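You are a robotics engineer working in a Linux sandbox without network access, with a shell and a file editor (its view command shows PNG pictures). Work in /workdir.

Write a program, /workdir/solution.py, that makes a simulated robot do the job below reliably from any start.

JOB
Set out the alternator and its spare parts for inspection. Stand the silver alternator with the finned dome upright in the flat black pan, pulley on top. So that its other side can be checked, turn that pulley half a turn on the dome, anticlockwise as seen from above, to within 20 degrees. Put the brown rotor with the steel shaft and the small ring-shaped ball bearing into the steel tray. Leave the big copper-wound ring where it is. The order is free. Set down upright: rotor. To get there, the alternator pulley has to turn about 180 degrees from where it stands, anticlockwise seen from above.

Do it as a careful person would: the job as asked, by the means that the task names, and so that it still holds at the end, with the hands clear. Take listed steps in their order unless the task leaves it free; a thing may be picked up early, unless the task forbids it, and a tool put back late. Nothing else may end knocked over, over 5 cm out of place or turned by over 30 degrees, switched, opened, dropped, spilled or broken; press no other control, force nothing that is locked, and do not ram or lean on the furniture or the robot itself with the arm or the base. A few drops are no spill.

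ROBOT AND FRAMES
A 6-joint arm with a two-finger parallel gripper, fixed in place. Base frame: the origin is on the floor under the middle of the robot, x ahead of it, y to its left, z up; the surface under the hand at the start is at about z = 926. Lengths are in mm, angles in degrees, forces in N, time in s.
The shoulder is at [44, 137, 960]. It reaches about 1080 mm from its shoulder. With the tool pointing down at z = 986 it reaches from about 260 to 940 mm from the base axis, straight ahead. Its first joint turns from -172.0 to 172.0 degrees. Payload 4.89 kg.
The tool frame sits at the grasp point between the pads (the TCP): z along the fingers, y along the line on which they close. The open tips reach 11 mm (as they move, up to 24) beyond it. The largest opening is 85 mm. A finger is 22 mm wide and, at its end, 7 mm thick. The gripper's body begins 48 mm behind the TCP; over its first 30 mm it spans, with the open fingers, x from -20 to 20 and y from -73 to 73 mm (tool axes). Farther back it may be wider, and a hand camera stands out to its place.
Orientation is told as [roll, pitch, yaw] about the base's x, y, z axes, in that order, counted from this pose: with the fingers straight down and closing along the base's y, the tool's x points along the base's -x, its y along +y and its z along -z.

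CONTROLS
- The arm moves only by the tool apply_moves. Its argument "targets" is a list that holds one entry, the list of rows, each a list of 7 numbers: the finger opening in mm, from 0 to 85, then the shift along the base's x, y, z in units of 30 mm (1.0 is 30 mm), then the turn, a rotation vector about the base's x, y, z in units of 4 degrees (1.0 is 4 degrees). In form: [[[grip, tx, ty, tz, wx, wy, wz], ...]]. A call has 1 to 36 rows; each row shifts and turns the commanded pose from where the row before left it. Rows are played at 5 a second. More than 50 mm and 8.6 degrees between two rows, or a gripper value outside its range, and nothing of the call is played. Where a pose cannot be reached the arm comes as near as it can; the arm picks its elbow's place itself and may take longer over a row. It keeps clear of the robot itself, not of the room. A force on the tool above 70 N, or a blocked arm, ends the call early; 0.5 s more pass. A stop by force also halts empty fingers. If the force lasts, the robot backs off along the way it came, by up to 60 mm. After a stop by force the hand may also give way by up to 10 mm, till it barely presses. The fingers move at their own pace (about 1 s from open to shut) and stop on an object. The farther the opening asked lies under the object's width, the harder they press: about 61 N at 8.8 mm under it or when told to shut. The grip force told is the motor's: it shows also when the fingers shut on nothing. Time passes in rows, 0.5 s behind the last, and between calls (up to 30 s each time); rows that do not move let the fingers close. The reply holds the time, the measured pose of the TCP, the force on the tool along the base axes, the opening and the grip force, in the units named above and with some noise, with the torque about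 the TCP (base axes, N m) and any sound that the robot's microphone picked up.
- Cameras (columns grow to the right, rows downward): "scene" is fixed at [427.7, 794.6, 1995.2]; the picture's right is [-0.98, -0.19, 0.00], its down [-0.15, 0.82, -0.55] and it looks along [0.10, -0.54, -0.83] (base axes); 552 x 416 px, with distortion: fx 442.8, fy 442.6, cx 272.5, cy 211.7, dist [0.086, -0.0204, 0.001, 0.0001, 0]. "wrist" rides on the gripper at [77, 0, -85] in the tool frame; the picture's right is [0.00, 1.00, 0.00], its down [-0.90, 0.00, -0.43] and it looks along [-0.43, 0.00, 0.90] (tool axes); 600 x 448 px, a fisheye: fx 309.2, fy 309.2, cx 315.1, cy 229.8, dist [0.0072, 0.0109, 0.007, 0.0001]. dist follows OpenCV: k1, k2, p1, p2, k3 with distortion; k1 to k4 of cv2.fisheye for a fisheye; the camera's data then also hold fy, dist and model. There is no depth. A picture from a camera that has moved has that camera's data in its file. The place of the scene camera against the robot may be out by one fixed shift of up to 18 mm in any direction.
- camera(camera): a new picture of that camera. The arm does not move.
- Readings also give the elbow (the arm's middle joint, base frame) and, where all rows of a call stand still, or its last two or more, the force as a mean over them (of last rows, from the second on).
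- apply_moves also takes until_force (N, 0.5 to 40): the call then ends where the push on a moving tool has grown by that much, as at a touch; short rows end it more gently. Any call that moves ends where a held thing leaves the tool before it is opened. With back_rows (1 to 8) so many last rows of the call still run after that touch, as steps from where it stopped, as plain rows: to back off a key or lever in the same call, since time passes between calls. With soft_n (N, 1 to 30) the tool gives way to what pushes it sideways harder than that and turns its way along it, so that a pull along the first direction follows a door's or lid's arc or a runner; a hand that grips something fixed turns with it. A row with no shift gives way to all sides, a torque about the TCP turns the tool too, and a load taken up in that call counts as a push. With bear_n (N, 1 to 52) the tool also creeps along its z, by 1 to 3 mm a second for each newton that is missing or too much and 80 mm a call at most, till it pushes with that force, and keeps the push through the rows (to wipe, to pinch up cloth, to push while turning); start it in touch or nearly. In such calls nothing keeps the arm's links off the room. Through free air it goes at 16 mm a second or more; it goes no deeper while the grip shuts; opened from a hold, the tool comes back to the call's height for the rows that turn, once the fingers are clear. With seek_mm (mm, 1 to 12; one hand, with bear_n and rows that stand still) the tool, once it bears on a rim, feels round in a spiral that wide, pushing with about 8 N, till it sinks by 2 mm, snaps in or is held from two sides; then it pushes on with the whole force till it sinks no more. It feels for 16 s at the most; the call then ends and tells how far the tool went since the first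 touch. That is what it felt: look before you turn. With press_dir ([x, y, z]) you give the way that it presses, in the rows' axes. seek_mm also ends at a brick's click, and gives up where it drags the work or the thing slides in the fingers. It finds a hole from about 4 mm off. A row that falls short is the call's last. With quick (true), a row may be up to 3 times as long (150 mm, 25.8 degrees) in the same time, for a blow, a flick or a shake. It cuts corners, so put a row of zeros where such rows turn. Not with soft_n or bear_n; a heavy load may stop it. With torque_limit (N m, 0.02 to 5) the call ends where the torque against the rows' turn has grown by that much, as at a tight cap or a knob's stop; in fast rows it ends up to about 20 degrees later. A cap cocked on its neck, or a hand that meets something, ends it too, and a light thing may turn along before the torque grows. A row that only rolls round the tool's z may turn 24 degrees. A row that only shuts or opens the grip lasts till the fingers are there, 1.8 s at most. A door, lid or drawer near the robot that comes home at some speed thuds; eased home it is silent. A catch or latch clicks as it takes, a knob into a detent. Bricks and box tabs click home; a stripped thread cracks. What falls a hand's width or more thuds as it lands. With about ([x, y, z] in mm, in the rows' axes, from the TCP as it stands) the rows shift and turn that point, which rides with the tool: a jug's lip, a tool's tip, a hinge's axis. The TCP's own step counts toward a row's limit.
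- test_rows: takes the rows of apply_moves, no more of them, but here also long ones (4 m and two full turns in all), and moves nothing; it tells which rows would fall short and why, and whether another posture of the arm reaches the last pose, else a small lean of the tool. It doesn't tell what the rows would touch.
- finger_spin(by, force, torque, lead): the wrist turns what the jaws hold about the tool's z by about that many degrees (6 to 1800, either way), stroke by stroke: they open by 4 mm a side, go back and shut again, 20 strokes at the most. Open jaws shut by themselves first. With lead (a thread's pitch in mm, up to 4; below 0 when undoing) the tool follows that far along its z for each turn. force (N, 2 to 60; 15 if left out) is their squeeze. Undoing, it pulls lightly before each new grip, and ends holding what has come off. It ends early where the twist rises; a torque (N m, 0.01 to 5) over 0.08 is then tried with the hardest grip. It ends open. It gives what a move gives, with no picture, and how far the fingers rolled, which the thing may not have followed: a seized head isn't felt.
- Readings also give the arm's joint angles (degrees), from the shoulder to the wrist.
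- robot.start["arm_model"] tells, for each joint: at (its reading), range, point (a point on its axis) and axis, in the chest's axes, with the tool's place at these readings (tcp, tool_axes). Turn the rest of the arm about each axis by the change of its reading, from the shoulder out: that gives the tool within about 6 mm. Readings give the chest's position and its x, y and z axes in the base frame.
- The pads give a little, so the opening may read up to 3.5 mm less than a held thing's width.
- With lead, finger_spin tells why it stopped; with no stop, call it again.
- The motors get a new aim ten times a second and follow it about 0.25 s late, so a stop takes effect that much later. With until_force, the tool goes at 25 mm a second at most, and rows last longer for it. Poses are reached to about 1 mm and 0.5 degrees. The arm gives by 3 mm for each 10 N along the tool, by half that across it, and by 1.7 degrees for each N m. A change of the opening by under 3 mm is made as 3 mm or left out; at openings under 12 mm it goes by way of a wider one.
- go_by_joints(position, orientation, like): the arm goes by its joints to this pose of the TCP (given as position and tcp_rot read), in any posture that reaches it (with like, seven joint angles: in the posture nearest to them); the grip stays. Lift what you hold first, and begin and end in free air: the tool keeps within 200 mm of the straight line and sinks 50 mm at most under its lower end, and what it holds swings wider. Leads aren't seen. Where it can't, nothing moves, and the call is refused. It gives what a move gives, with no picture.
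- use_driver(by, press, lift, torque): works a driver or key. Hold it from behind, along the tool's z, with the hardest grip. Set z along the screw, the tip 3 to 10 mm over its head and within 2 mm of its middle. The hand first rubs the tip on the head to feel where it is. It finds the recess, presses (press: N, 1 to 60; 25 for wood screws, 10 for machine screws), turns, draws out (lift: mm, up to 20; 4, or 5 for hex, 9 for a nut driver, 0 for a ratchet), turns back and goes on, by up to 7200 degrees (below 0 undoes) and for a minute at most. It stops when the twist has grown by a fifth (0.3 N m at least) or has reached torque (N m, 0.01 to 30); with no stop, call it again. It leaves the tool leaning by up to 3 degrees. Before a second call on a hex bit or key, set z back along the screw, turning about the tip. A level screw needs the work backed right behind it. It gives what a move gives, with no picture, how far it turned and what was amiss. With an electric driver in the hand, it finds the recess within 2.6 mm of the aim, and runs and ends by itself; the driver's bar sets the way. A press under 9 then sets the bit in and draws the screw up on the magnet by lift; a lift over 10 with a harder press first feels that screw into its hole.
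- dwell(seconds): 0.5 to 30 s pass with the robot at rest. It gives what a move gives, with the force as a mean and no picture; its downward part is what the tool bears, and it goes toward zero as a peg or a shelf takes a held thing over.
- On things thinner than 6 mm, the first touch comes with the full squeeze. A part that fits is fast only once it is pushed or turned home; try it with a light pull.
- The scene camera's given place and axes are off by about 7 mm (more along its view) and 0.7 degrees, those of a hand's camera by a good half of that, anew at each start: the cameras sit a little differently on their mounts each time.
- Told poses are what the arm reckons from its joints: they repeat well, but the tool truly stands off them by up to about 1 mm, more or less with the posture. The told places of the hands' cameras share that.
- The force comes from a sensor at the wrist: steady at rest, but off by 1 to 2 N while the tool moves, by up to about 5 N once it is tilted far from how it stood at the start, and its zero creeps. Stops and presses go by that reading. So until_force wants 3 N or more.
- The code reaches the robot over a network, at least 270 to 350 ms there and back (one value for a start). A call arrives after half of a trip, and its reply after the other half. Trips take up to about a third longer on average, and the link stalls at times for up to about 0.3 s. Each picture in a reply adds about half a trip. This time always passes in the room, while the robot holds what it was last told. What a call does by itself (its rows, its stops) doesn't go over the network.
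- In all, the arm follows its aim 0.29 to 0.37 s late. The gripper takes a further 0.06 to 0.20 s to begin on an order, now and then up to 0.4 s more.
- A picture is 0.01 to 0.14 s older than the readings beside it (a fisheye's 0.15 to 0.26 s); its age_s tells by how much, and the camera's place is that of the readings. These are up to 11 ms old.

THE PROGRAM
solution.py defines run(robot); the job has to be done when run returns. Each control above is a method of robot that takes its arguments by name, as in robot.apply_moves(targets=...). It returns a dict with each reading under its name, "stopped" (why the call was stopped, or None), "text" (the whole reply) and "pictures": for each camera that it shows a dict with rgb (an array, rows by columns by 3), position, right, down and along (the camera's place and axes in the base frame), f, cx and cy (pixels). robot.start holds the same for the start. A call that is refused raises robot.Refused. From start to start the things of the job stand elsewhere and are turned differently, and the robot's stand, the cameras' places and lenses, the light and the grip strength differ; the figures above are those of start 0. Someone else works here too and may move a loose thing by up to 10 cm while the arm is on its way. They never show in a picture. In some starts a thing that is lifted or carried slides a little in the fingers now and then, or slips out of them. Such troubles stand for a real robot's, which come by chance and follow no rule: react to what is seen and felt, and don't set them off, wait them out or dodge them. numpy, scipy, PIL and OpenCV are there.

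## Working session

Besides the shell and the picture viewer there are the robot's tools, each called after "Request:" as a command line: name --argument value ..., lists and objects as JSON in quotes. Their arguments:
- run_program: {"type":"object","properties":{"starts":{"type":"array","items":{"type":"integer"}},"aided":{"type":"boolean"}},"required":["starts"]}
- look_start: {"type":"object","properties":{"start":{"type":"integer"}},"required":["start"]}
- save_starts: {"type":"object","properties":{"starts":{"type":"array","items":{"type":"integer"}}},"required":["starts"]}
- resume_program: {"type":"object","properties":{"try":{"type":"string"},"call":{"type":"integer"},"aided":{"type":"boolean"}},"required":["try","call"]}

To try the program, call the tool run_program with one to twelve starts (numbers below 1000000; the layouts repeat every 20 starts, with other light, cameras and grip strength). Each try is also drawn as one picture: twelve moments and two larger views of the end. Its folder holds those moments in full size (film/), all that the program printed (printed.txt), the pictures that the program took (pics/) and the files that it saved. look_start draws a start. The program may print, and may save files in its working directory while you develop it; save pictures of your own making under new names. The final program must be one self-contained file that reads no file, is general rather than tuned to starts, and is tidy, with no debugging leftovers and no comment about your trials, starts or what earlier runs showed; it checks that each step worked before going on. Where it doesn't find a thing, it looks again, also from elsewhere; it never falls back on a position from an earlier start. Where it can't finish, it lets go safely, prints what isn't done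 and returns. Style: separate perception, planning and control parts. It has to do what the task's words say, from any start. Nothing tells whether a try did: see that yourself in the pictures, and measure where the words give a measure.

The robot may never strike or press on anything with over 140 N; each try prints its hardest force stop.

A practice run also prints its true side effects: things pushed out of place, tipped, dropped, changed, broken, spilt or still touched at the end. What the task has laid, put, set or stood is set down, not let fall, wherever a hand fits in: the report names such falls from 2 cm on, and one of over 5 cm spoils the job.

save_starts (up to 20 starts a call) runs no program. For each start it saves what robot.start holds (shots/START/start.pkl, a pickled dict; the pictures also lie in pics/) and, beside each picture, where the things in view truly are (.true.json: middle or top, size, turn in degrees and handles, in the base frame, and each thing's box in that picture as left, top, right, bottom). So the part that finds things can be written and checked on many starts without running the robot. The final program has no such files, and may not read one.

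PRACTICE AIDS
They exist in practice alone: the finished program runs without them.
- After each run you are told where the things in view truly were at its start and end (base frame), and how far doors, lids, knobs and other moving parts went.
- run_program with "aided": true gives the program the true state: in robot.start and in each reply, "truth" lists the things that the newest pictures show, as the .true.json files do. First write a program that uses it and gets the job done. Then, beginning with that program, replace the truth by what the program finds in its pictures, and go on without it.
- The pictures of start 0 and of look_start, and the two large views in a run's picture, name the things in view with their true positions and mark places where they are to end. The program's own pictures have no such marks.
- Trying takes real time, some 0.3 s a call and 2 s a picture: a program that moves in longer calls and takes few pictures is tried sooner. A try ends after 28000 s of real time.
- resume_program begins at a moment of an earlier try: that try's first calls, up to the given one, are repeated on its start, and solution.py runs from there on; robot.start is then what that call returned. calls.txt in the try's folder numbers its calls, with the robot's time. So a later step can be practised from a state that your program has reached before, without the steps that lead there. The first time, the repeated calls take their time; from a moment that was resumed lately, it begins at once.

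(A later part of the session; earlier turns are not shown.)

```bash
cd /workdir && cat dev/p1_perception.py
```

```text
# ======================================================================================
# Perception
# ======================================================================================

Sighting = namedtuple("Sighting", "place score")
# How a thing shows from afar: a ring of one material at some height, with paint around it.
Look = namedtuple("Look", "material height ring surround period")
LOOKS = {
    "stator": Look("copper", 60, (46, 62), (85, 110), 0),
    "pan": Look("dark", 15, (0, 130), (200, 290), 180),
    "tray": Look("sheet", 40, (0, 66), (125, 175), 180),
    "alternator": Look("steel", 110, (0, 55), (85, 125), 180),
    "rotor": Look("copper", 45, (0, 32), (65, 95), 180),
    "bearing": Look("unpainted", 10, (14, 22), (29, 38), 0),
}


def ramp(value, low, high):
    return np.clip((value - low) / (high - low), 0, 1)


def circle(radius, count=32):
    return radius * direction(np.arange(count) * 360.0 / count)


def rectangle(half):
    ring = circle(1.0, 24)
    return half * ring / np.abs(ring).max(-1, keepdims=True)


def square_grid(half, step):
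    ticks = np.arange(-round(half / step), round(half / step) + 1) * float(step)
    return np.stack(np.meshgrid(ticks, ticks), -1)


def ring_mean(plan, ring, step):
    radius = length(square_grid(ring[1] + step, step))
    kernel = ramp(radius, ring[1] + step / 2, ring[1] - step / 2)
    if ring[0]:
        kernel *= ramp(radius, ring[0] - step / 2, ring[0] + step / 2)
    return cv2.filter2D(np.nan_to_num(plan), -1, kernel / kernel.sum(),
                        borderType=cv2.BORDER_CONSTANT)


def peaks(score, grid, spacing, count):
    """The points of the grid with the highest scores, at least `spacing` apart."""
    score, found = score.copy(), []
    while len(found) < count and score.max() > 0.01:
        found.append(grid[np.unravel_index(score.argmax(), score.shape)])
        score[length(grid - found[-1]) < spacing] = 0
    return found


class Picture:
    """A picture with its camera, split into layers that tell how much a pixel shows a material."""

    def __init__(self, data, shift=(0.0, 0.0, 0.0)):
        self.data = data
        self.position = np.array(data["position"], float) + shift
        self.axes = np.array([data["right"], data["down"], data["along"]], float)
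        red, green, blue = cv2.split(cv2.GaussianBlur(np.float32(data["rgb"]), (0, 0), 0.7))
        painted = (blue > 2 * red) & (blue > 1.3 * green) & (blue > 90)
        level = float(np.median(blue[painted])) if painted.mean() > 0.02 else 200.0
        paint = ramp((blue - red) / level, 0.12, 0.5)
        copper = ramp((red - blue) / (red + blue + 25), 0.2, 0.4)
        dark = ramp(np.maximum(red, blue) / level, 0.45, 0.25) * (1 - copper)
        steel = (1 - paint) * (1 - copper) * (1 - dark)
        detail = cv2.GaussianBlur(np.abs(red - cv2.GaussianBlur(red, (0, 0), 1.5)), (0, 0), 2)
        self.layers = {"paint": paint, "unpainted": 1 - paint, "copper": copper, "dark": dark,
                       "steel": steel, "sheet": steel * ramp(detail / level, 0.035, 0.012),
                       "red": red / level, "blue": blue / level}
        self.usable = np.ones(red.shape, np.uint8)

    def pixels(self, points):
        seen = (points - self.position) @ self.axes.T
        k = self.data["dist"]
        aside = length(seen[..., :2]) + 1e-9
        if self.data["model"] == "fisheye":
            angle = np.arctan2(aside, seen[..., 2])
            bent = angle * np.polyval([k[3], k[2], k[1], k[0], 1], angle ** 2)
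            x, y = seen[..., 0] * bent / aside, seen[..., 1] * bent / aside
            outside = angle > 1.08
        else:
            outside = aside > 1.4 * seen[..., 2]
            a, b = np.moveaxis(seen[..., :2] / np.maximum(seen[..., 2:], 1), -1, 0)
            r2 = a * a + b * b
            gain = np.polyval([k[4], k[1], k[0], 1], r2)
            x = a * gain + 2 * k[2] * a * b + k[3] * (r2 + 2 * a * a)
            y = b * gain + 2 * k[3] * a * b + k[2] * (r2 + 2 * b * b)
        data = self.data
        found = np.stack([data["f"] * x + data["cx"], data["fy"] * y + data["cy"]], -1)
        return np.where(outside[..., None], -10.0, found)

    def sample(self, layer, points):
        """A layer's values where these points appear; NaN where they cannot be seen."""
        where = np.float32(self.pixels(points)).reshape(-1, points.shape[-2], 2)
        image = np.where(self.usable, self.layers[layer], np.float32(np.nan))
        values = cv2.remap(image, where, None, cv2.INTER_LINEAR, borderValue=np.nan)
        return values.reshape(points.shape[:-1])

    def hide(self, points, margin=1):
        """Leaves out the part of the picture that the hull of these points covers."""
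        where = self.pixels(points).reshape(-1, 2)
        where = where[(where != -10.0).any(-1)]
        if len(where):
            hull = cv2.convexHull(np.int32(np.round(where)))
            cv2.fillConvexPoly(self.usable, hull, 0)
            cv2.polylines(self.usable, [hull], True, 0, 2 * margin)

    def cast(self, points, z):
        """Where the lines of sight through these points meet the level z."""
        rays = points - self.position
        return self.position[:2] + rays[..., :2] * (z - self.position[2]) / rays[..., 2:]


def convex_parts(name):
    """A thing's visible form as convex sets of points, from the middle of its foot."""
    def upright(outline, *heights):
        return np.vstack([at_height(outline, z) for z in heights])

    def lying(radius, *ends):
        return upright(circle(radius), *ends)[:, ::-1] + ROTOR_RADIUS * UP

    if name == "alternator":
        return [upright(circle(63), 0, 97), upright(circle(29), 128, PULLEY_TOP),
                np.vstack([upright(circle(65), 97), upright(circle(32), 128)]),
                upright(rectangle((90, 12)), 88, 114)]
    if name == "rotor":
        return [lying(43, -26, 26), lying(7.5, -75, 75)]
    if name == "rotor windings":
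        return [lying(41, -25, 25), lying(9.5, -62, -40)]
    prism = SHAPES[name][0]
    if name == "tray":      # its outer walls mirror the bench, so only the opening stands out
        return [upright(rectangle(prism.half), prism.height)]
    outline = circle(prism.radius) if prism.radius else rectangle(prism.half)
    return [upright(outline, 0, prism.height)]


def placed_parts(name, place, foot):
    return [at_height(place.xy + turned(part[:, :2], place.yaw), foot + part[:, 2])
            for part in convex_parts(name)]


def solid_parts(name, place, foot):
    """The placed parts of a thing, including what does not stand out from the bench."""
    parts = placed_parts(name, place, foot)
    if name == "tray":
        return [np.vstack([parts[0], at_height(parts[0][:, :2], foot)])]
    return parts


def hand_parts(opening):
    """Convex sets of points in the tool frame that cover what the camera sees of the gripper."""
    tip, pad = tip_reach(opening), opening / 2
    boxes = [((-12, 12), (pad - 0.5, pad + 9), (tip - 40, tip + 0.5)),
             ((-12, 12), (pad, pad + 13), (tip - 40, tip - 8)),
             ((-20, 20), (pad - 4, pad + 32), (tip - 60, tip - 36)),
             ((-20, 20), (pad / 2, pad + 34), (-80, tip - 50)),
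             ((-20, 24), (0, 45), (-80, -50))]
    boxes = [np.stack(combinations(*(np.linspace(*ends, 5) for ends in box)), -1) for box in boxes]
    return boxes + [box * (1, -1, 1) for box in boxes]


def silhouette(picture, name, place, foot, level, count=64):
    """Points and outward normals along a thing's silhouette, cast onto a level."""
    hulls = []
    for part in placed_parts(name, place, foot):
        corners = cv2.convexHull(np.float32(picture.cast(part, level) - place.xy))
        corners = cv2.approxPolyDP(corners, 0.02, True)[:, 0]
        edges = np.roll(corners, -1, 0) - corners
        hulls.append((corners, edges, edges[:, ::-1] * (1, -1) / length(edges)[:, None]))
    spacing = sum(length(edges).sum() for _, edges, _ in hulls) / count
    points, normals = [], []
    for corners, edges, outward in hulls:
        run = np.concatenate([[0], np.cumsum(length(edges))])
        index = np.interp(np.arange(spacing / 2, run[-1] - 1e-3, spacing), run, np.arange(len(run)))
        edge = index.astype(int)
        along = corners[edge] + (index - edge)[:, None] * edges[edge]
        free = np.all([((along[:, None] - c) * n).sum(-1).max(1) > -0.1 for c, _, n in hulls], 0)
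        points.append(along[free])
        normals.append(outward[edge][free])
    return place.xy + np.vstack(points), np.vstack(normals)


def edge_steps(picture, layer, outline, level, shifts, band):
    """How much a layer falls from inside to outside at each point of a shifted outline."""
    points, normals = outline
    here, outward, along = (picture.pixels(at_height(points + offset, level))
                            for offset in (0, normals, turned(normals, 90)))
    a, b = outward - here, along - here
    pixel = length(b) / np.maximum(np.abs(a[:, 0] * b[:, 1] - a[:, 1] * b[:, 0]), 1e-3)
    across = np.maximum(band, 2 * pixel)[:, None] * normals
    inner, outer = (picture.sample(layer, at_height(points + shifts + offset, level))
                    for offset in (-across, across))
    return np.nan_to_num(inner - outer)


def fit_outline(picture, cues, guess, foot, height, reach, swing):
    """Shifts and turns a thing's silhouette until it lies on the edge of its material.

    `cues` pairs forms with layers. The score is the share of the outline that shows such an edge.
    """
    level, best = foot + height, Sighting(guess, 0.0)
    pixel = length(picture.position - at_height(guess.xy, level)) / picture.data["f"]
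    turn_step = min(15.0, swing / 2)
    while reach > pixel:
        step, centre = reach / 5, best.place
        shifts = square_grid(reach, step).reshape(-1, 1, 2)
        turns = np.arange(-swing, swing + 1e-6, turn_step) if swing else np.zeros(1)
        options = []
        for yaw in centre.yaw + turns:
            score = 0.0
            for form, layer in cues:
                outline = silhouette(picture, form, Place(centre.xy, yaw), foot, level)
                score = score + edge_steps(picture, layer, outline, level, shifts, step).mean(-1)
            options.append(Sighting(Place(centre.xy + shifts[score.argmax(), 0], yaw), score.max()))
        best = max(options, key=lambda option: option.score)
        reach, swing, turn_step = reach / 2.2, turn_step, turn_step / 2
    return best


def enclosure(picture, name, place, foot):
    """How well paint borders a thing's silhouette all round; one or two sides count for little."""
    level = foot + LOOKS[name].height
    outline = silhouette(picture, name, place, foot, level, 128)
    steps = edge_steps(picture, "unpainted", outline, level, 0.0, LOOKS[name].ring[1] / 7)
    facing = (direction(place.yaw + np.arange(0, 360, 90)) @ outline[1].T).clip(0) ** 2
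    return np.sort(facing @ steps / facing.sum(1)) @ (0.25, 0.45, 0.2, 0.1)


def find_bench(picture, height, centre, reach):
    """The corners of the bench top: the hull of the largest painted area in plan."""
    grid = centre + square_grid(reach, 8)
    painted = np.uint8(picture.sample("paint", at_height(grid, height)) > 0.8)
    painted = cv2.morphologyEx(painted, cv2.MORPH_OPEN, np.ones((5, 5), np.uint8))
    labels, count = ndimage.label(painted * (length(grid - centre) < reach))
    if not count:
        return None
    largest = 1 + np.bincount(labels.ravel())[1:].argmax()
    return cv2.convexHull(np.float32(grid[labels == largest]))[:, 0]


def spot_candidates(picture, name, bench, centre, reach, count=6):
    """Rough places where a thing may stand on the painted bench, the likeliest first."""
    look = LOOKS[name]
    step = look.ring[1] / 8
    grid = centre + square_grid(reach + look.surround[1], step)
    plane = at_height(grid, bench.height + look.height)
    paint = picture.sample("paint", plane)
    material = ring_mean(picture.sample(look.material, plane), look.ring, step)
    if name == "bearing":
        material *= 0.5 + ramp(ring_mean(paint, (0, 7), step) - (1 - material), 0, 0.5)
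    visible = ring_mean(np.float32(np.isfinite(paint)), look.surround, step)
    surround = ring_mean(paint, look.surround, step).clip(0) / np.maximum(visible, 0.5)
    likely = material ** 2 * surround * (length(grid - centre) < reach)
    likely[likely > 0.01] *= bench.inset(grid[likely > 0.01]) > -20
    found = []
    for xy in peaks(likely, grid, 1.5 * look.ring[1], count):
        place, _ = fit_outline(picture, [(name, "unpainted")], Place(xy, 0.0), bench.height,
                               look.height, 0.6 * look.ring[1], look.period / 2)
        cell = np.unravel_index(length(grid - place.xy).argmin(), material.shape)
        score = enclosure(picture, name, place, bench.height) * material[cell]
        found.append(Sighting(place, score * np.sqrt(surround[cell])))
    return sorted(found, key=lambda sighting: -sighting.score)


def find_dark_ring(picture, layer, rings, level, centre, reach):
    """The best match for a dark ring between two brighter ones, given as ranges of radii."""
    def contrast(around, half, step):
        grid = around + square_grid(half + rings[2][1], step)
        plan = np.log(picture.sample(layer, at_height(grid, level)) + 0.1)
        inner, middle, outer = (ring_mean(plan, ring, step) for ring in rings)
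        whole = ring_mean(np.float32(np.isnan(plan)), (0, rings[2][1]), step) < 0.01
        return (np.minimum(inner, outer) - middle) * whole * (length(grid - around) < half), grid

    best = Sighting(Place(centre, 0.0), 0.0)
    for rough in peaks(*contrast(centre, reach, 1.0), 15, 6):
        for xy in peaks(*contrast(rough, 2.0, 0.25), 15, 1):
            spokes = np.array([at_height(xy + circle(np.mean(ring)), level) for ring in rings])
            inner, middle, outer = np.log(picture.sample(layer, spokes) + 0.1)
            score = np.mean(np.minimum(inner, outer) - middle > 0.08)
            if score > best.score:
                best = Sighting(Place(xy, 0.0), score)
    return best


def measure_bearing(picture, centre, foot, reach):
    """By its dark seal between bright races or, if these look dull, against what it lies on."""
    for layer, rings, height in (("red", ((12.5, 14.5), (16.5, 19), (21, 23)), 13),
                                 ("blue", ((5, 11), (13, 23), (25, 31)), 9)):
        found = find_dark_ring(picture, layer, rings, foot + height, centre, reach)
        if found.score > 0.6:
            return found.place
    return None


def bearing_peeps_out(picture, place, foot):
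    """Tells if the bearing, which may be partly covered or in shade, still lies at its place."""
    seal, around = (picture.sample("blue", at_height(place.xy + circle(radius), foot + 13))
                    for radius in (18, 29))
    contrast = np.log((around + 0.1) / (seal + 0.1))
    contrast = contrast[np.isfinite(contrast)]
    return len(contrast) >= 8 and np.mean(contrast > 0.1) > 0.7


def measure_alternator(picture, centre, foot, reach):
    """Its axis, from the recess around the pulley's nut, and its yaw, from the two ears."""
    rings = ((0, 8), (10.5, 14), (17, 26))
    found = find_dark_ring(picture, "red", rings, foot + PULLEY_TOP, centre, reach)
    xy = found.place.xy
    dome = picture.sample("steel", at_height(xy + circle(55), foot + 106))
    if found.score < 0.6 or np.nan_to_num(dome).mean() < 0.7:
        return None
    yaws = np.arange(360.0)
    along, across = combinations(np.arange(73, 87, 2.0), np.arange(-3, 4, 1.5))

    def strip(offset):
        points = turned(np.stack([along, across + offset], -1), yaws[:, None])
        return picture.sample("red", at_height(xy + points, foot + 106)).mean(-1)

    ear = np.nan_to_num(np.minimum(strip(8) - strip(18), strip(-8) - strip(-18))).clip(0)
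    both = ndimage.gaussian_filter1d(ear[:180] + ear[180:], 2, mode="wrap")
    return Place(xy, yaws[both.argmax()])


def measure_nut(picture, place, foot):
    """The angle of the pulley's hexagon nut against the ears, which repeats every 60 degrees."""
    angles = np.arange(0, 360, 3.0)
    spokes = np.arange(8.0, 10.6, 0.5)[:, None, None] * direction(place.yaw + angles)
    shade = np.nan_to_num(picture.sample("red", at_height(place.xy + spokes, foot + PULLEY_TOP)))
    return np.degrees(np.angle(shade.mean(0) @ np.exp(6j * np.radians(angles)))) / 6


def measure_rotor(picture, centre, foot, reach):
    step = 3.0
    grid = centre + square_grid(reach + 90, step)
    copper = picture.sample("copper", at_height(grid, foot + ROTOR_RADIUS))
    likely = (ring_mean(copper, (0, 40), step) - ring_mean(copper, (65, 85), step))
    cues = [("rotor windings", "copper"), ("rotor", "unpainted")]
    found = [fit_outline(picture, cues, Place(xy, 0.0), foot, ROTOR_RADIUS, 20, 180)
             for xy in peaks(likely * (length(grid - centre) < reach), grid, 60, 2)]
    best = max(found, key=lambda sighting: sighting.score, default=None)
    return best.place if best and best.score > 0.35 else None


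def fit_container(picture, name, guess, foot, reach):
    cues = [(name, "unpainted"), (name, "dark" if name == "pan" else "unpainted")]
    return fit_outline(picture, cues, guess, foot, LOOKS[name].height, reach, 0.3 * reach)


def measure_container(picture, name, guess, foot, reach):
    place, _ = fit_container(picture, name, guess, foot, reach)
    floor = place.xy + turned(0.7 * rectangle(SHAPES[name][0].half), place.yaw)
    material = picture.sample("dark" if name == "pan" else "steel", at_height(floor, foot))
    found = np.nan_to_num(material).mean() > 0.3 and enclosure(picture, name, place, foot) > 0.33
    return place if found else None


def measure(picture, name, bench, guess, reach):
    """A thing's exact place from a close picture, or None if it is not near the guess."""
    close_up = {"bearing": measure_bearing, "rotor": measure_rotor, "alternator": measure_alternator}
    if name in close_up:
        foot = bench.ground(guess.xy)
        place = close_up[name](picture, guess.xy, foot, reach)
        if place and bench.ground(place.xy) != foot:
            place = close_up[name](picture, place.xy, bench.ground(place.xy), 15)
        if not place and name == "bearing" and foot > bench.height:
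            place = guess if bearing_peeps_out(picture, guess, foot) else None
        return place
    if name in CONTAINERS:
        return measure_container(picture, name, guess, bench.height, reach)
    found = spot_candidates(picture, name, bench, guess.xy, reach, count=2)
    return found[0].place if found and found[0].score > 0.25 else None


def find_clutter(picture, bench, centre, reach):
    """Spots on the bench that something small and dark stands on; hide the named things first."""
    grid = centre + square_grid(reach, 3)
    plane = at_height(grid, bench.height + 20)
    dark = np.uint8(picture.sample("dark", plane) * picture.sample("unpainted", plane) > 0.5)
    dark = cv2.morphologyEx(dark, cv2.MORPH_OPEN, np.ones((3, 3), np.uint8))
    spots = grid[::3, ::3][dark[::3, ::3] > 0]
    return spots[(length(spots - centre) < reach) & (bench.inset(spots) > 25)]


def find_bare_spots(picture, bench, centre, reach):
    """Spots with nothing but paint for a hand's breadth around them."""
    grid = centre + square_grid(reach, 5)
    paint = picture.sample("paint", at_height(grid, bench.height))
    bare = ndimage.binary_closing(paint > 0.6)
    spots = grid[5 * ndimage.distance_transform_edt(bare) > 55]
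    return spots[bench.inset(spots) > 110]


def measure_mount(data, pose, opening):
    """The hand camera's true place in the tool frame, from the light side faces of the pads."""
    low = np.array([opening / 2 + 1.5, tip_reach(opening) - 37])
    size = np.array([5.0, 34.3])
    sides = [((0, 0.1), (0, 0.9), (1, 0)), ((1, 0.1), (1, 0.9), (-1, 0)),
             ((0.2, 0), (0.8, 0), (0, 1)), ((0.2, 1), (0.8, 1), (0, -2))]
    points = low + size * np.vstack([np.linspace(a, b, 8) for a, b, _ in sides])
    inward = np.repeat([normal for _, _, normal in sides], 8, 0)
    picture, shift = Picture(data), np.zeros(3)
    for step, count, band in ((0.8, 14, 1.0), (0.2, 6, 0.45)):
        pairs = np.insert([points + band * inward, points - band * inward], 0, PAD_HALF_WIDTH, -1)
        pairs = np.concatenate([pairs, pairs * (1, -1, 1)], 1)
        ticks = step * np.arange(-count, count + 1)
        shifts = shift + np.stack(combinations(ticks, ticks, ticks), -1)
        inner, outer = (picture.sample("red", pose.position + (side - shifts[:, None]) @ pose.axes.T)
                        for side in pairs)
        score = np.nan_to_num((inner - outer) / (inner + 0.3)).clip(0).mean(-1)
        shift = shifts[score.argmax()]
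    told = (picture.position - pose.position) @ pose.axes
    return told + shift if score.max() > 0.1 else None
```

```bash
cd /workdir && cat dev/dbg.py dev/dbgrun.py dev/ed.py dev/build.sh; ls runs/011_start16 | head -20; cat runs/011_start16/printed.txt; grep -n -i -E "setback|alternator" runs/011_start9/log.txt | head -60
```

```text
# ---- development add-on
import sys, json, pickle, time, traceback
np.set_printoptions(precision=1, suppress=True, linewidth=200)
class Spy:
    def __init__(s, robot):
        s.r = robot; s.start = robot.start; s.Refused = robot.Refused; s.n = 0; s.T = {}; s.k = 0
        s.f = open('log.txt', 'w', buffering=1); s.note(robot.start)
        for c, p in robot.start['pictures'].items(): s.save(c, p)
    def log(s, *a): print(*a, file=s.f)
    def save(s, c, p):
        cv2.imwrite('v%03d_%s.png' % (s.n, c), p['rgb'][:, :, ::-1])
        pickle.dump(dict(pic={k: v for k, v in p.items() if k != 'rgb'}, truth=dict(s.T), last=s.last), open('v%03d_%s.pkl' % (s.n, c), 'wb'))
    def note(s, d):
        if 'position' in d: s.last = {k: d[k] for k in ('position', 'tcp_rot', 'width', 'joint angles')}
        for t in d.get('truth', []):
            n = t['name']
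            if n in ('drip pan', 'tray far', 'tray near') and 'top' not in t: continue
            o = s.T.get(n); s.T[n] = t
            key = lambda t: [*t.get('centre', t.get('top')), t.get('yaw', 0), t.get('tilt', 0), t.get('now', 0)]
            if o is None or np.abs(np.subtract(key(o), key(t))).max() > 1.01: s.log('      TRUE', n, key(t))
    def __getattr__(s, name):
        def call(**kw):
            d = getattr(s.r, name)(**kw); s.n += 1
            if 'position' in d:
                s.log(s.n, name[:5], len(kw.get('targets', [[]])[0]), {k: v for k, v in kw.items() if k != 'targets'} or '', 't', d['clock'], d['position'], d['tcp_rot'], 'F', d.get('mean force', d['contact_force']), 'T', d['wrist_torque'], 'w', d['width'], d['gripper_force'], (d['stopped'] or '')[:200], [l for l in d['text'].split('\n') if l.split(':')[0] not in KNOWN and not l.startswith('stopped')] or '')
            else: s.log(s.n, name, kw if name == 'camera' else d['text'])
            s.note(d)
            for c, p in d.get('pictures', {}).items(): s.save(c, p)
            return d
        return call
KNOWN = ('clock', 'position', 'tcp_rot', 'contact_force', 'mean force', 'wrist_torque', 'width', 'gripper_force', 'joint angles', 'elbow', "joints allow a turn about the tool's z of", 'chest position', 'chest axes')
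NAMES = {'alternator': 'alternator', 'rotor': 'alternator rotor', 'bearing': 'ball bearing', 'stator': 'stator winding', 'pan': 'drip pan', 'tray': 'tray far'}
def run(robot):
    spy = Spy(robot); job = Job(spy); sc = job.scout
    import builtins
    globals()['print'] = lambda *a, **k: builtins.print(*a, **k) if 'file' in k else (builtins.print('PRINT', *a, file=spy.f), builtins.print(*a))
    def trace(obj, name, show):
        f = getattr(obj, name)
        def g(*a, **k):
            r = f(*a, **k); spy.log('   >>', name, show(a, r)); return r
        setattr(obj, name, g)
    def err(n):
        t = spy.T.get(NAMES[n]); p = job.bench.places[n]
        return (p.xy, round(float(p.yaw), 1)) + (('ERR', p.xy - np.array(t.get('centre', t.get('top')))[:2]) if t else ())
    trace(sc, 'study', lambda a, r: (a[1], r, a[1] and err(a[1]), len(job.bench.clutter), round(float(sc.pulley_turn), 1)))
    trace(sc, 'feel_bench', lambda a, r: (job.bench.height, spy.T.get('alternator', {}).get('foot_top_z'), sc.mounts))
    trace(sc, 'search', lambda a, r: (a, r))
    trace(job, 'container_moved', lambda a, r: r)
    trace(job, 'take_hold', lambda a, r: (a[0], r))
    trace(job.planner, 'transfer', lambda a, r: (a[0], r, pickle.dump((vars(job.bench) | dict(places={k: tuple(v) for k, v in job.bench.places.items()}), job.arm.joints), open('b%03d.pkl' % spy.n, 'wb'))))
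    try: job.run()
    except Exception: spy.log(traceback.format_exc()); raise
def sub(f,a,b,n=1):
    f={'0':'dev/p0_common.py','1':'dev/p1_perception.py','2':'dev/p2_planning.py','3':'dev/p3_control.py','4':'dev/p4_job.py'}.get(str(f),f)
    s=open(f).read(); assert s.count(a)>=1,(f,a); open(f,'w').write(s.replace(a,b) if n==0 else s.replace(a,b,n))
#!/bin/bash
# usage: build.sh out [addons...]
cd /workdir; out=$1; shift
cat dev/p0_common.py dev/p1_perception.py dev/p2_planning.py dev/p3_control.py $(ls dev/p4_job.py 2>/dev/null) "$@" > $out
b041.pkl
b064.pkl
b087.pkl
b111.pkl
b126.pkl
b157.pkl
b172.pkl
b188.pkl
b219.pkl
b235.pkl
calls.txt
film
film.png
log.txt
pics
printed.txt
solution.py
v000_scene.pkl
v000_scene.png
v000_wrist.pkl
Setback in standing the alternator in the pan: the alternator met something above the pan's floor.
Setback in standing the alternator in the pan: the alternator slipped out of the fingers.
Setback in standing the alternator in the pan: there is no clear way for the alternator.
Setback in standing the alternator in the pan: the alternator slipped out of the fingers.
Setback in standing the alternator in the pan: there is no clear way for the alternator.
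Setback in standing the alternator in the pan: there is no clear way for the alternator.
Setback in standing the alternator in the pan: there is no clear way for the alternator.
All is set out.
1:      TRUE alternator [351.0, -898.0, 995.0, -113.0, 0, 0]
3:      TRUE alternator pulley [351.0, -898.0, 1074.0, 0, 0, -0.0]
4:      TRUE alternator rotor [742.0, -684.0, 975.0, 51.0, 0, 0]
39:   >> study ('alternator', True, (array([ 352.6, -897.7]), 67.0, 'ERR', array([1.6, 0.3])), 11, 0.0)
106:      TRUE alternator rotor [742.0, -684.0, 995.0, 52.0, 0, 0]
109:      TRUE alternator rotor [743.0, -684.0, 1019.0, 52.0, 1, 0]
111:      TRUE alternator rotor [593.0, -196.0, 1040.0, 70.0, 1, 0]
116:      TRUE alternator rotor [593.0, -197.0, 980.0, 70.0, 1, 0]
130:   >> study ('alternator', True, (array([ 352.6, -897.5]), 67.0, 'ERR', array([1.6, 0.5])), 25, 1.4)
131:   >> transfer ('alternator', (Grasp(xy=array([ 352.6, -897.5]), heading=np.int64(-70), lean=np.int64(26)), np.float64(26.178567668102243)), None)
137:   >> take_hold ('alternator', Grasp(xy=array([ 352.3, -897.7]), heading=np.int64(-70), lean=np.int64(26)))
139:      TRUE alternator [351.0, -900.0, 1023.0, -111.0, 1, 0]
140:      TRUE alternator pulley [351.0, -899.0, 1103.0, 0, 0, -2.9]
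142:      TRUE alternator [351.0, -899.0, 1027.0, -111.0, 1, 0]
143:      TRUE alternator pulley [351.0, -898.0, 1107.0, 0, 0, -2.9]
145:      TRUE alternator [351.0, -899.0, 1045.0, -111.0, 1, 0]
146:      TRUE alternator pulley [351.0, -898.0, 1124.0, 0, 0, -2.9]
148:      TRUE alternator [313.0, -488.0, 1058.0, -109.0, 2, 0]
149:      TRUE alternator pulley [312.0, -486.0, 1137.0, 0, 0, -3.2]
154:      TRUE alternator [313.0, -488.0, 1040.0, -109.0, 2, 0]
155:      TRUE alternator pulley [312.0, -485.0, 1119.0, 0, 0, -3.2]
157:      TRUE alternator [314.0, -489.0, 1054.0, -109.0, 3, 0]
158:      TRUE alternator pulley [312.0, -485.0, 1133.0, 0, 0, -3.2]
160:      TRUE alternator [353.0, -905.0, 1026.0, -111.0, 4, 0]
161:      TRUE alternator pulley [351.0, -900.0, 1105.0, 0, 0, -3.3]
163:PRINT Setback in standing the alternator in the pan: the alternator met something above the pan's floor.
165:      TRUE alternator [353.0, -902.0, 997.0, -111.0, 2, 0]
166:      TRUE alternator pulley [351.0, -899.0, 1077.0, 0, 0, -3.3]
168:      TRUE alternator [353.0, -901.0, 995.0, -111.0, 0, 0]
169:      TRUE alternator pulley [353.0, -901.0, 1074.0, 0, 0, -3.6]
178:   >> study ('alternator', True, (array([ 353.3, -900. ]), 69.0, 'ERR', array([0.3, 1. ])), 25, -1.8)
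179:   >> transfer ('alternator', (Grasp(xy=array([ 353.3, -900. ]), heading=np.int64(-70), lean=np.int64(26)), np.float64(26.17680689285399)), None)
185:   >> take_hold ('alternator', Grasp(xy=array([ 353.3, -900.2]), heading=np.int64(-70), lean=np.int64(26)))
187:      TRUE alternator [354.0, -904.0, 1019.0, -111.0, 1, 0]
188:      TRUE alternator pulley [353.0, -903.0, 1098.0, 0, 0, -3.3]
190:      TRUE alternator pulley [353.0, -903.0, 1100.0, 0, 0, -3.3]
192:      TRUE alternator [355.0, -907.0, 1027.0, -111.0, 1, 0]
193:      TRUE alternator pulley [354.0, -906.0, 1106.0, 0, 0, -3.3]
195:      TRUE alternator [313.0, -490.0, 1067.0, -108.0, 2, 0]
196:      TRUE alternator pulley [312.0, -488.0, 1146.0, 0, 0, -3.3]
201:      TRUE alternator [312.0, -488.0, 999.0, -108.0, 0, 0]
202:      TRUE alternator pulley [312.0, -488.0, 1078.0, 0, 0, -3.5]
208:   >> study ('alternator', True, (array([ 313.2, -488.6]), 71.0, 'ERR', array([0.2, 0.4])), 25, -3.0)
212:   >> study ('alternator', True, (array([ 313.2, -488.6]), 72.0, 'ERR', array([0.2, 0.4])), 25, -3.4)
218:   >> take_hold ('alternator', Grasp(xy=array([ 312.9, -489.2]), heading=np.float64(295.0), lean=0))
220:      TRUE alternator pulley [313.0, -489.0, 1078.0, 0, 0, 89.9]
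222:      TRUE alternator pulley [313.0, -489.0, 1078.0, 0, 0, 182.0]
228:   >> study ('alternator', True, (array([ 312.7, -488.3]), 72.0, 'ERR', array([-0.3,  0.7])), 25, 183.4)
244:   >> study ('alternator', True, (array([ 313.2, -488.8]), 72.0, 'ERR', array([0.2, 0.2])), 25, 182.1)
```

```bash
cd /workdir && sed -n 131,205p runs/011_start9/log.txt | grep -v pulley | cut -c1-260
```

```text
   >> transfer ('alternator', (Grasp(xy=array([ 352.6, -897.5]), heading=np.int64(-70), lean=np.int64(26)), np.float64(26.178567668102243)), None)
91 apply 5  t 232.7 [342.4, -868.9, 1143.9] [-0.3, 25.9, 109.6] F [0.1, -0.5, 1.3] T [0.12, 0.04, 0.03] w 85.2 0.1  
92 apply 3  t 234.3 [342.2, -868.9, 1144.0] [-0.2, 25.9, 109.6] F [0.04, -0.58, 1.29] T [0.16, 0.01, 0.04] w 85.2 0.0  
93 camera {'camera': 'wrist'}
94 apply 14 {'until_force': 10} t 238.8 [351.3, -898.5, 1081.2] [0.1, 26.3, 110.3] F [0.4, 0.0, 0.9] T [0.03, 0.07, 0.01] w 85.2 0.1  
95 apply 3  t 241.1 [352.1, -898.4, 1081.5] [0.0, 26.3, 110.3] F [0.68, 0.17, 2.48] T [0.17, -0.19, 0.03] w 58.0 50.8  
   >> take_hold ('alternator', Grasp(xy=array([ 352.3, -897.7]), heading=np.int64(-70), lean=np.int64(26)))
96 apply 9  t 243.9 [352.2, -899.1, 1110.3] [0.3, 25.2, 110.4] F [0.7, 0.0, -41.3] T [0.16, 0.07, -0.02] w 58.0 51.1  
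      TRUE alternator [351.0, -900.0, 1023.0, -111.0, 1, 0]
97 apply 3  t 246.7 [352.0, -898.2, 1114.3] [0.2, 25.1, 110.4] F [0.16, -0.26, -44.09] T [0.05, -0.01, 0.02] w 58.0 50.5  
      TRUE alternator [351.0, -899.0, 1027.0, -111.0, 1, 0]
98 apply 5  t 248.8 [352.0, -898.4, 1131.6] [-0.2, 25.2, 110.2] F [0.2, 0.0, -45.0] T [0.01, 0.03, 0.0] w 58.0 50.3  
      TRUE alternator [351.0, -899.0, 1045.0, -111.0, 1, 0]
99 apply 23  t 255.6 [313.3, -486.7, 1153.9] [0.2, 25.3, 112.8] F [0.6, -0.3, -44.1] T [0.07, 0.07, 0.0] w 58.0 50.2  
      TRUE alternator [313.0, -488.0, 1058.0, -109.0, 2, 0]
100 apply 3  t 257.3 [313.3, -486.7, 1153.6] [0.2, 25.2, 112.8] F [0.44, -0.13, -44.18] T [0.13, 0.11, 0.0] w 58.0 50.7  
101 camera {'camera': 'wrist'}
   >> container_moved False
102 apply 29 {'until_force': 20} t 259.9 [313.4, -487.1, 1141.2] [0.1, 24.9, 112.8] F [1.1, -1.5, -44.7] T [-0.1, 0.11, -0.03] w 58.0 50.6 stopped in row 5: the force on the tool changed by as much as was asked; the commanded pose now lies on the row's line, a
      TRUE alternator [313.0, -488.0, 1040.0, -109.0, 2, 0]
103 apply 5  t 262.2 [313.0, -486.7, 1154.5] [0.0, 26.2, 112.7] F [0.0, -0.2, -44.1] T [0.2, 0.06, 0.01] w 58.0 50.8  
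      TRUE alternator [314.0, -489.0, 1054.0, -109.0, 3, 0]
104 apply 23  t 267.9 [352.3, -901.4, 1126.4] [-0.2, 26.2, 110.7] F [0.4, -0.5, -44.5] T [0.24, 0.14, 0.0] w 58.0 50.1  
      TRUE alternator [353.0, -905.0, 1026.0, -111.0, 4, 0]
105 apply 3  t 269.5 [352.3, -901.2, 1126.6] [-0.3, 26.2, 110.7] F [0.58, -0.04, -44.14] T [0.23, 0.18, -0.02] w 58.0 50.4  
PRINT Setback in standing the alternator in the pan: the alternator met something above the pan's floor.
106 apply 26 {'until_force': 20} t 272.8 [352.5, -899.6, 1097.8] [-0.1, 26.5, 110.8] F [1.8, -2.9, -33.5] T [0.3, 0.27, -0.03] w 58.0 50.9 stopped in row 12: the force on the tool changed by as much as was asked; the commanded pose now lies on the row's line, 
      TRUE alternator [353.0, -902.0, 997.0, -111.0, 2, 0]
107 apply 3  t 276.4 [352.2, -897.6, 1097.2] [0.1, 27.0, 110.4] F [0.34, -0.9, -2.19] T [0.02, 0.03, 0.01] w 85.2 0.1  
      TRUE alternator [353.0, -901.0, 995.0, -111.0, 0, 0]
108 apply 7  t 278.8 [341.0, -868.4, 1160.5] [0.1, 27.0, 110.4] F [0.6, -0.1, 0.9] T [0.04, 0.1, -0.03] w 85.2 0.0  
109 apply 14  t 282.6 [291.8, -429.3, 1293.8] [-0.2, 9.7, 110.2] F [0.2, -1.1, -0.1] T [0.14, 0.02, 0.0] w 85.2 0.0  
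110 apply 3  t 284.2 [291.8, -429.6, 1293.7] [-0.2, 9.7, 110.2] F [-0.3, -1.23, -0.19] T [0.16, -0.03, 0.01] w 85.2 0.1  
111 camera {'camera': 'wrist'}
   >> study ('pan', True, (array([ 312.8, -486.9]), 43.1, 'ERR', array([-0.2,  0.1])), 25, 1.4)
112 apply 13  t 288.6 [326.1, -825.6, 1189.1] [0.1, 20.0, 110.1] F [1.1, -0.6, 1.1] T [0.12, 0.18, -0.03] w 85.2 0.1  
113 apply 3  t 290.2 [325.9, -826.1, 1188.5] [0.1, 20.0, 110.0] F [0.89, -0.76, 0.31] T [0.08, 0.16, -0.03] w 85.2 0.0  
114 camera {'camera': 'wrist'}
   >> study ('alternator', True, (array([ 353.3, -900. ]), 69.0, 'ERR', array([0.3, 1. ])), 25, -1.8)
   >> transfer ('alternator', (Grasp(xy=array([ 353.3, -900. ]), heading=np.int64(-70), lean=np.int64(26)), np.float64(26.17680689285399)), None)
115 apply 5  t 293.1 [342.8, -871.1, 1144.3] [0.1, 26.1, 110.0] F [0.5, -0.5, 1.0] T [0.12, 0.09, 0.01] w 85.2 0.1  
116 apply 3  t 294.7 [343.1, -870.5, 1144.3] [0.1, 26.1, 110.0] F [0.53, -0.18, 1.14] T [0.12, 0.08, -0.01] w 85.2 0.1  
117 camera {'camera': 'wrist'}
118 apply 15 {'until_force': 10} t 299.4 [353.5, -900.5, 1081.5] [0.1, 26.1, 110.0] F [0.7, -0.1, 1.2] T [0.08, 0.12, -0.03] w 85.2 0.0  
119 apply 3  t 301.8 [353.6, -900.4, 1081.8] [0.1, 26.1, 110.0] F [0.49, -0.29, 1.38] T [0.34, 0.13, 0.01] w 58.0 50.6  
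   >> take_hold ('alternator', Grasp(xy=array([ 353.3, -900.2]), heading=np.int64(-70), lean=np.int64(26)))
120 apply 9  t 304.7 [354.6, -903.1, 1105.8] [-0.1, 25.1, 109.9] F [0.4, -1.1, -46.2] T [0.11, 0.06, 0.03] w 58.0 50.7  
      TRUE alternator [354.0, -904.0, 1019.0, -111.0, 1, 0]
121 apply 3  t 306.3 [354.4, -902.8, 1107.2] [-0.1, 25.2, 109.9] F [0.17, -0.23, -44.84] T [0.06, 0.07, -0.01] w 58.0 50.6  
122 apply 4  t 308.2 [355.4, -905.7, 1113.3] [-0.4, 25.2, 109.8] F [0.0, -0.4, -43.9] T [0.1, 0.08, 0.0] w 58.0 50.0  
      TRUE alternator [355.0, -907.0, 1027.0, -111.0, 1, 0]
123 apply 23  t 314.7 [312.7, -488.1, 1154.1] [-0.2, 25.5, 112.8] F [0.2, -0.5, -44.4] T [0.24, 0.06, 0.02] w 58.0 50.8  
      TRUE alternator [313.0, -490.0, 1067.0, -108.0, 2, 0]
124 apply 3  t 316.5 [312.6, -487.5, 1154.5] [-0.2, 25.4, 112.8] F [0.37, -0.86, -44.23] T [0.26, 0.12, 0.01] w 58.0 50.6  
125 camera {'camera': 'wrist'}
   >> container_moved False
126 apply 29 {'until_force': 20} t 322.4 [312.7, -487.3, 1086.3] [0.0, 25.7, 112.8] F [0.2, -0.7, -43.0] T [0.11, 0.12, 0.0] w 58.0 50.7 stopped in row 21: the force on the tool changed by as much as was asked; the commanded pose now lies on the row's line, as
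      TRUE alternator [312.0, -488.0, 999.0, -108.0, 0, 0]
127 apply 3  t 325.5 [312.5, -487.7, 1085.2] [-0.2, 26.0, 113.3] F [0.41, -0.31, -2.82] T [0.11, 0.06, 0.03] w 85.2 0.0  
128 apply 7  t 327.9 [300.1, -459.3, 1148.5] [-0.2, 25.9, 113.3] F [0.6, -0.2, 1.4] T [0.1, 0.12, -0.02] w 85.2 0.0  
129 apply 6  t 330.1 [291.8, -429.6, 1201.0] [0.1, 9.8, 109.8] F [0.2, -1.5, 0.0] T [0.2, 0.03, -0.01] w 85.2 0.0  
```

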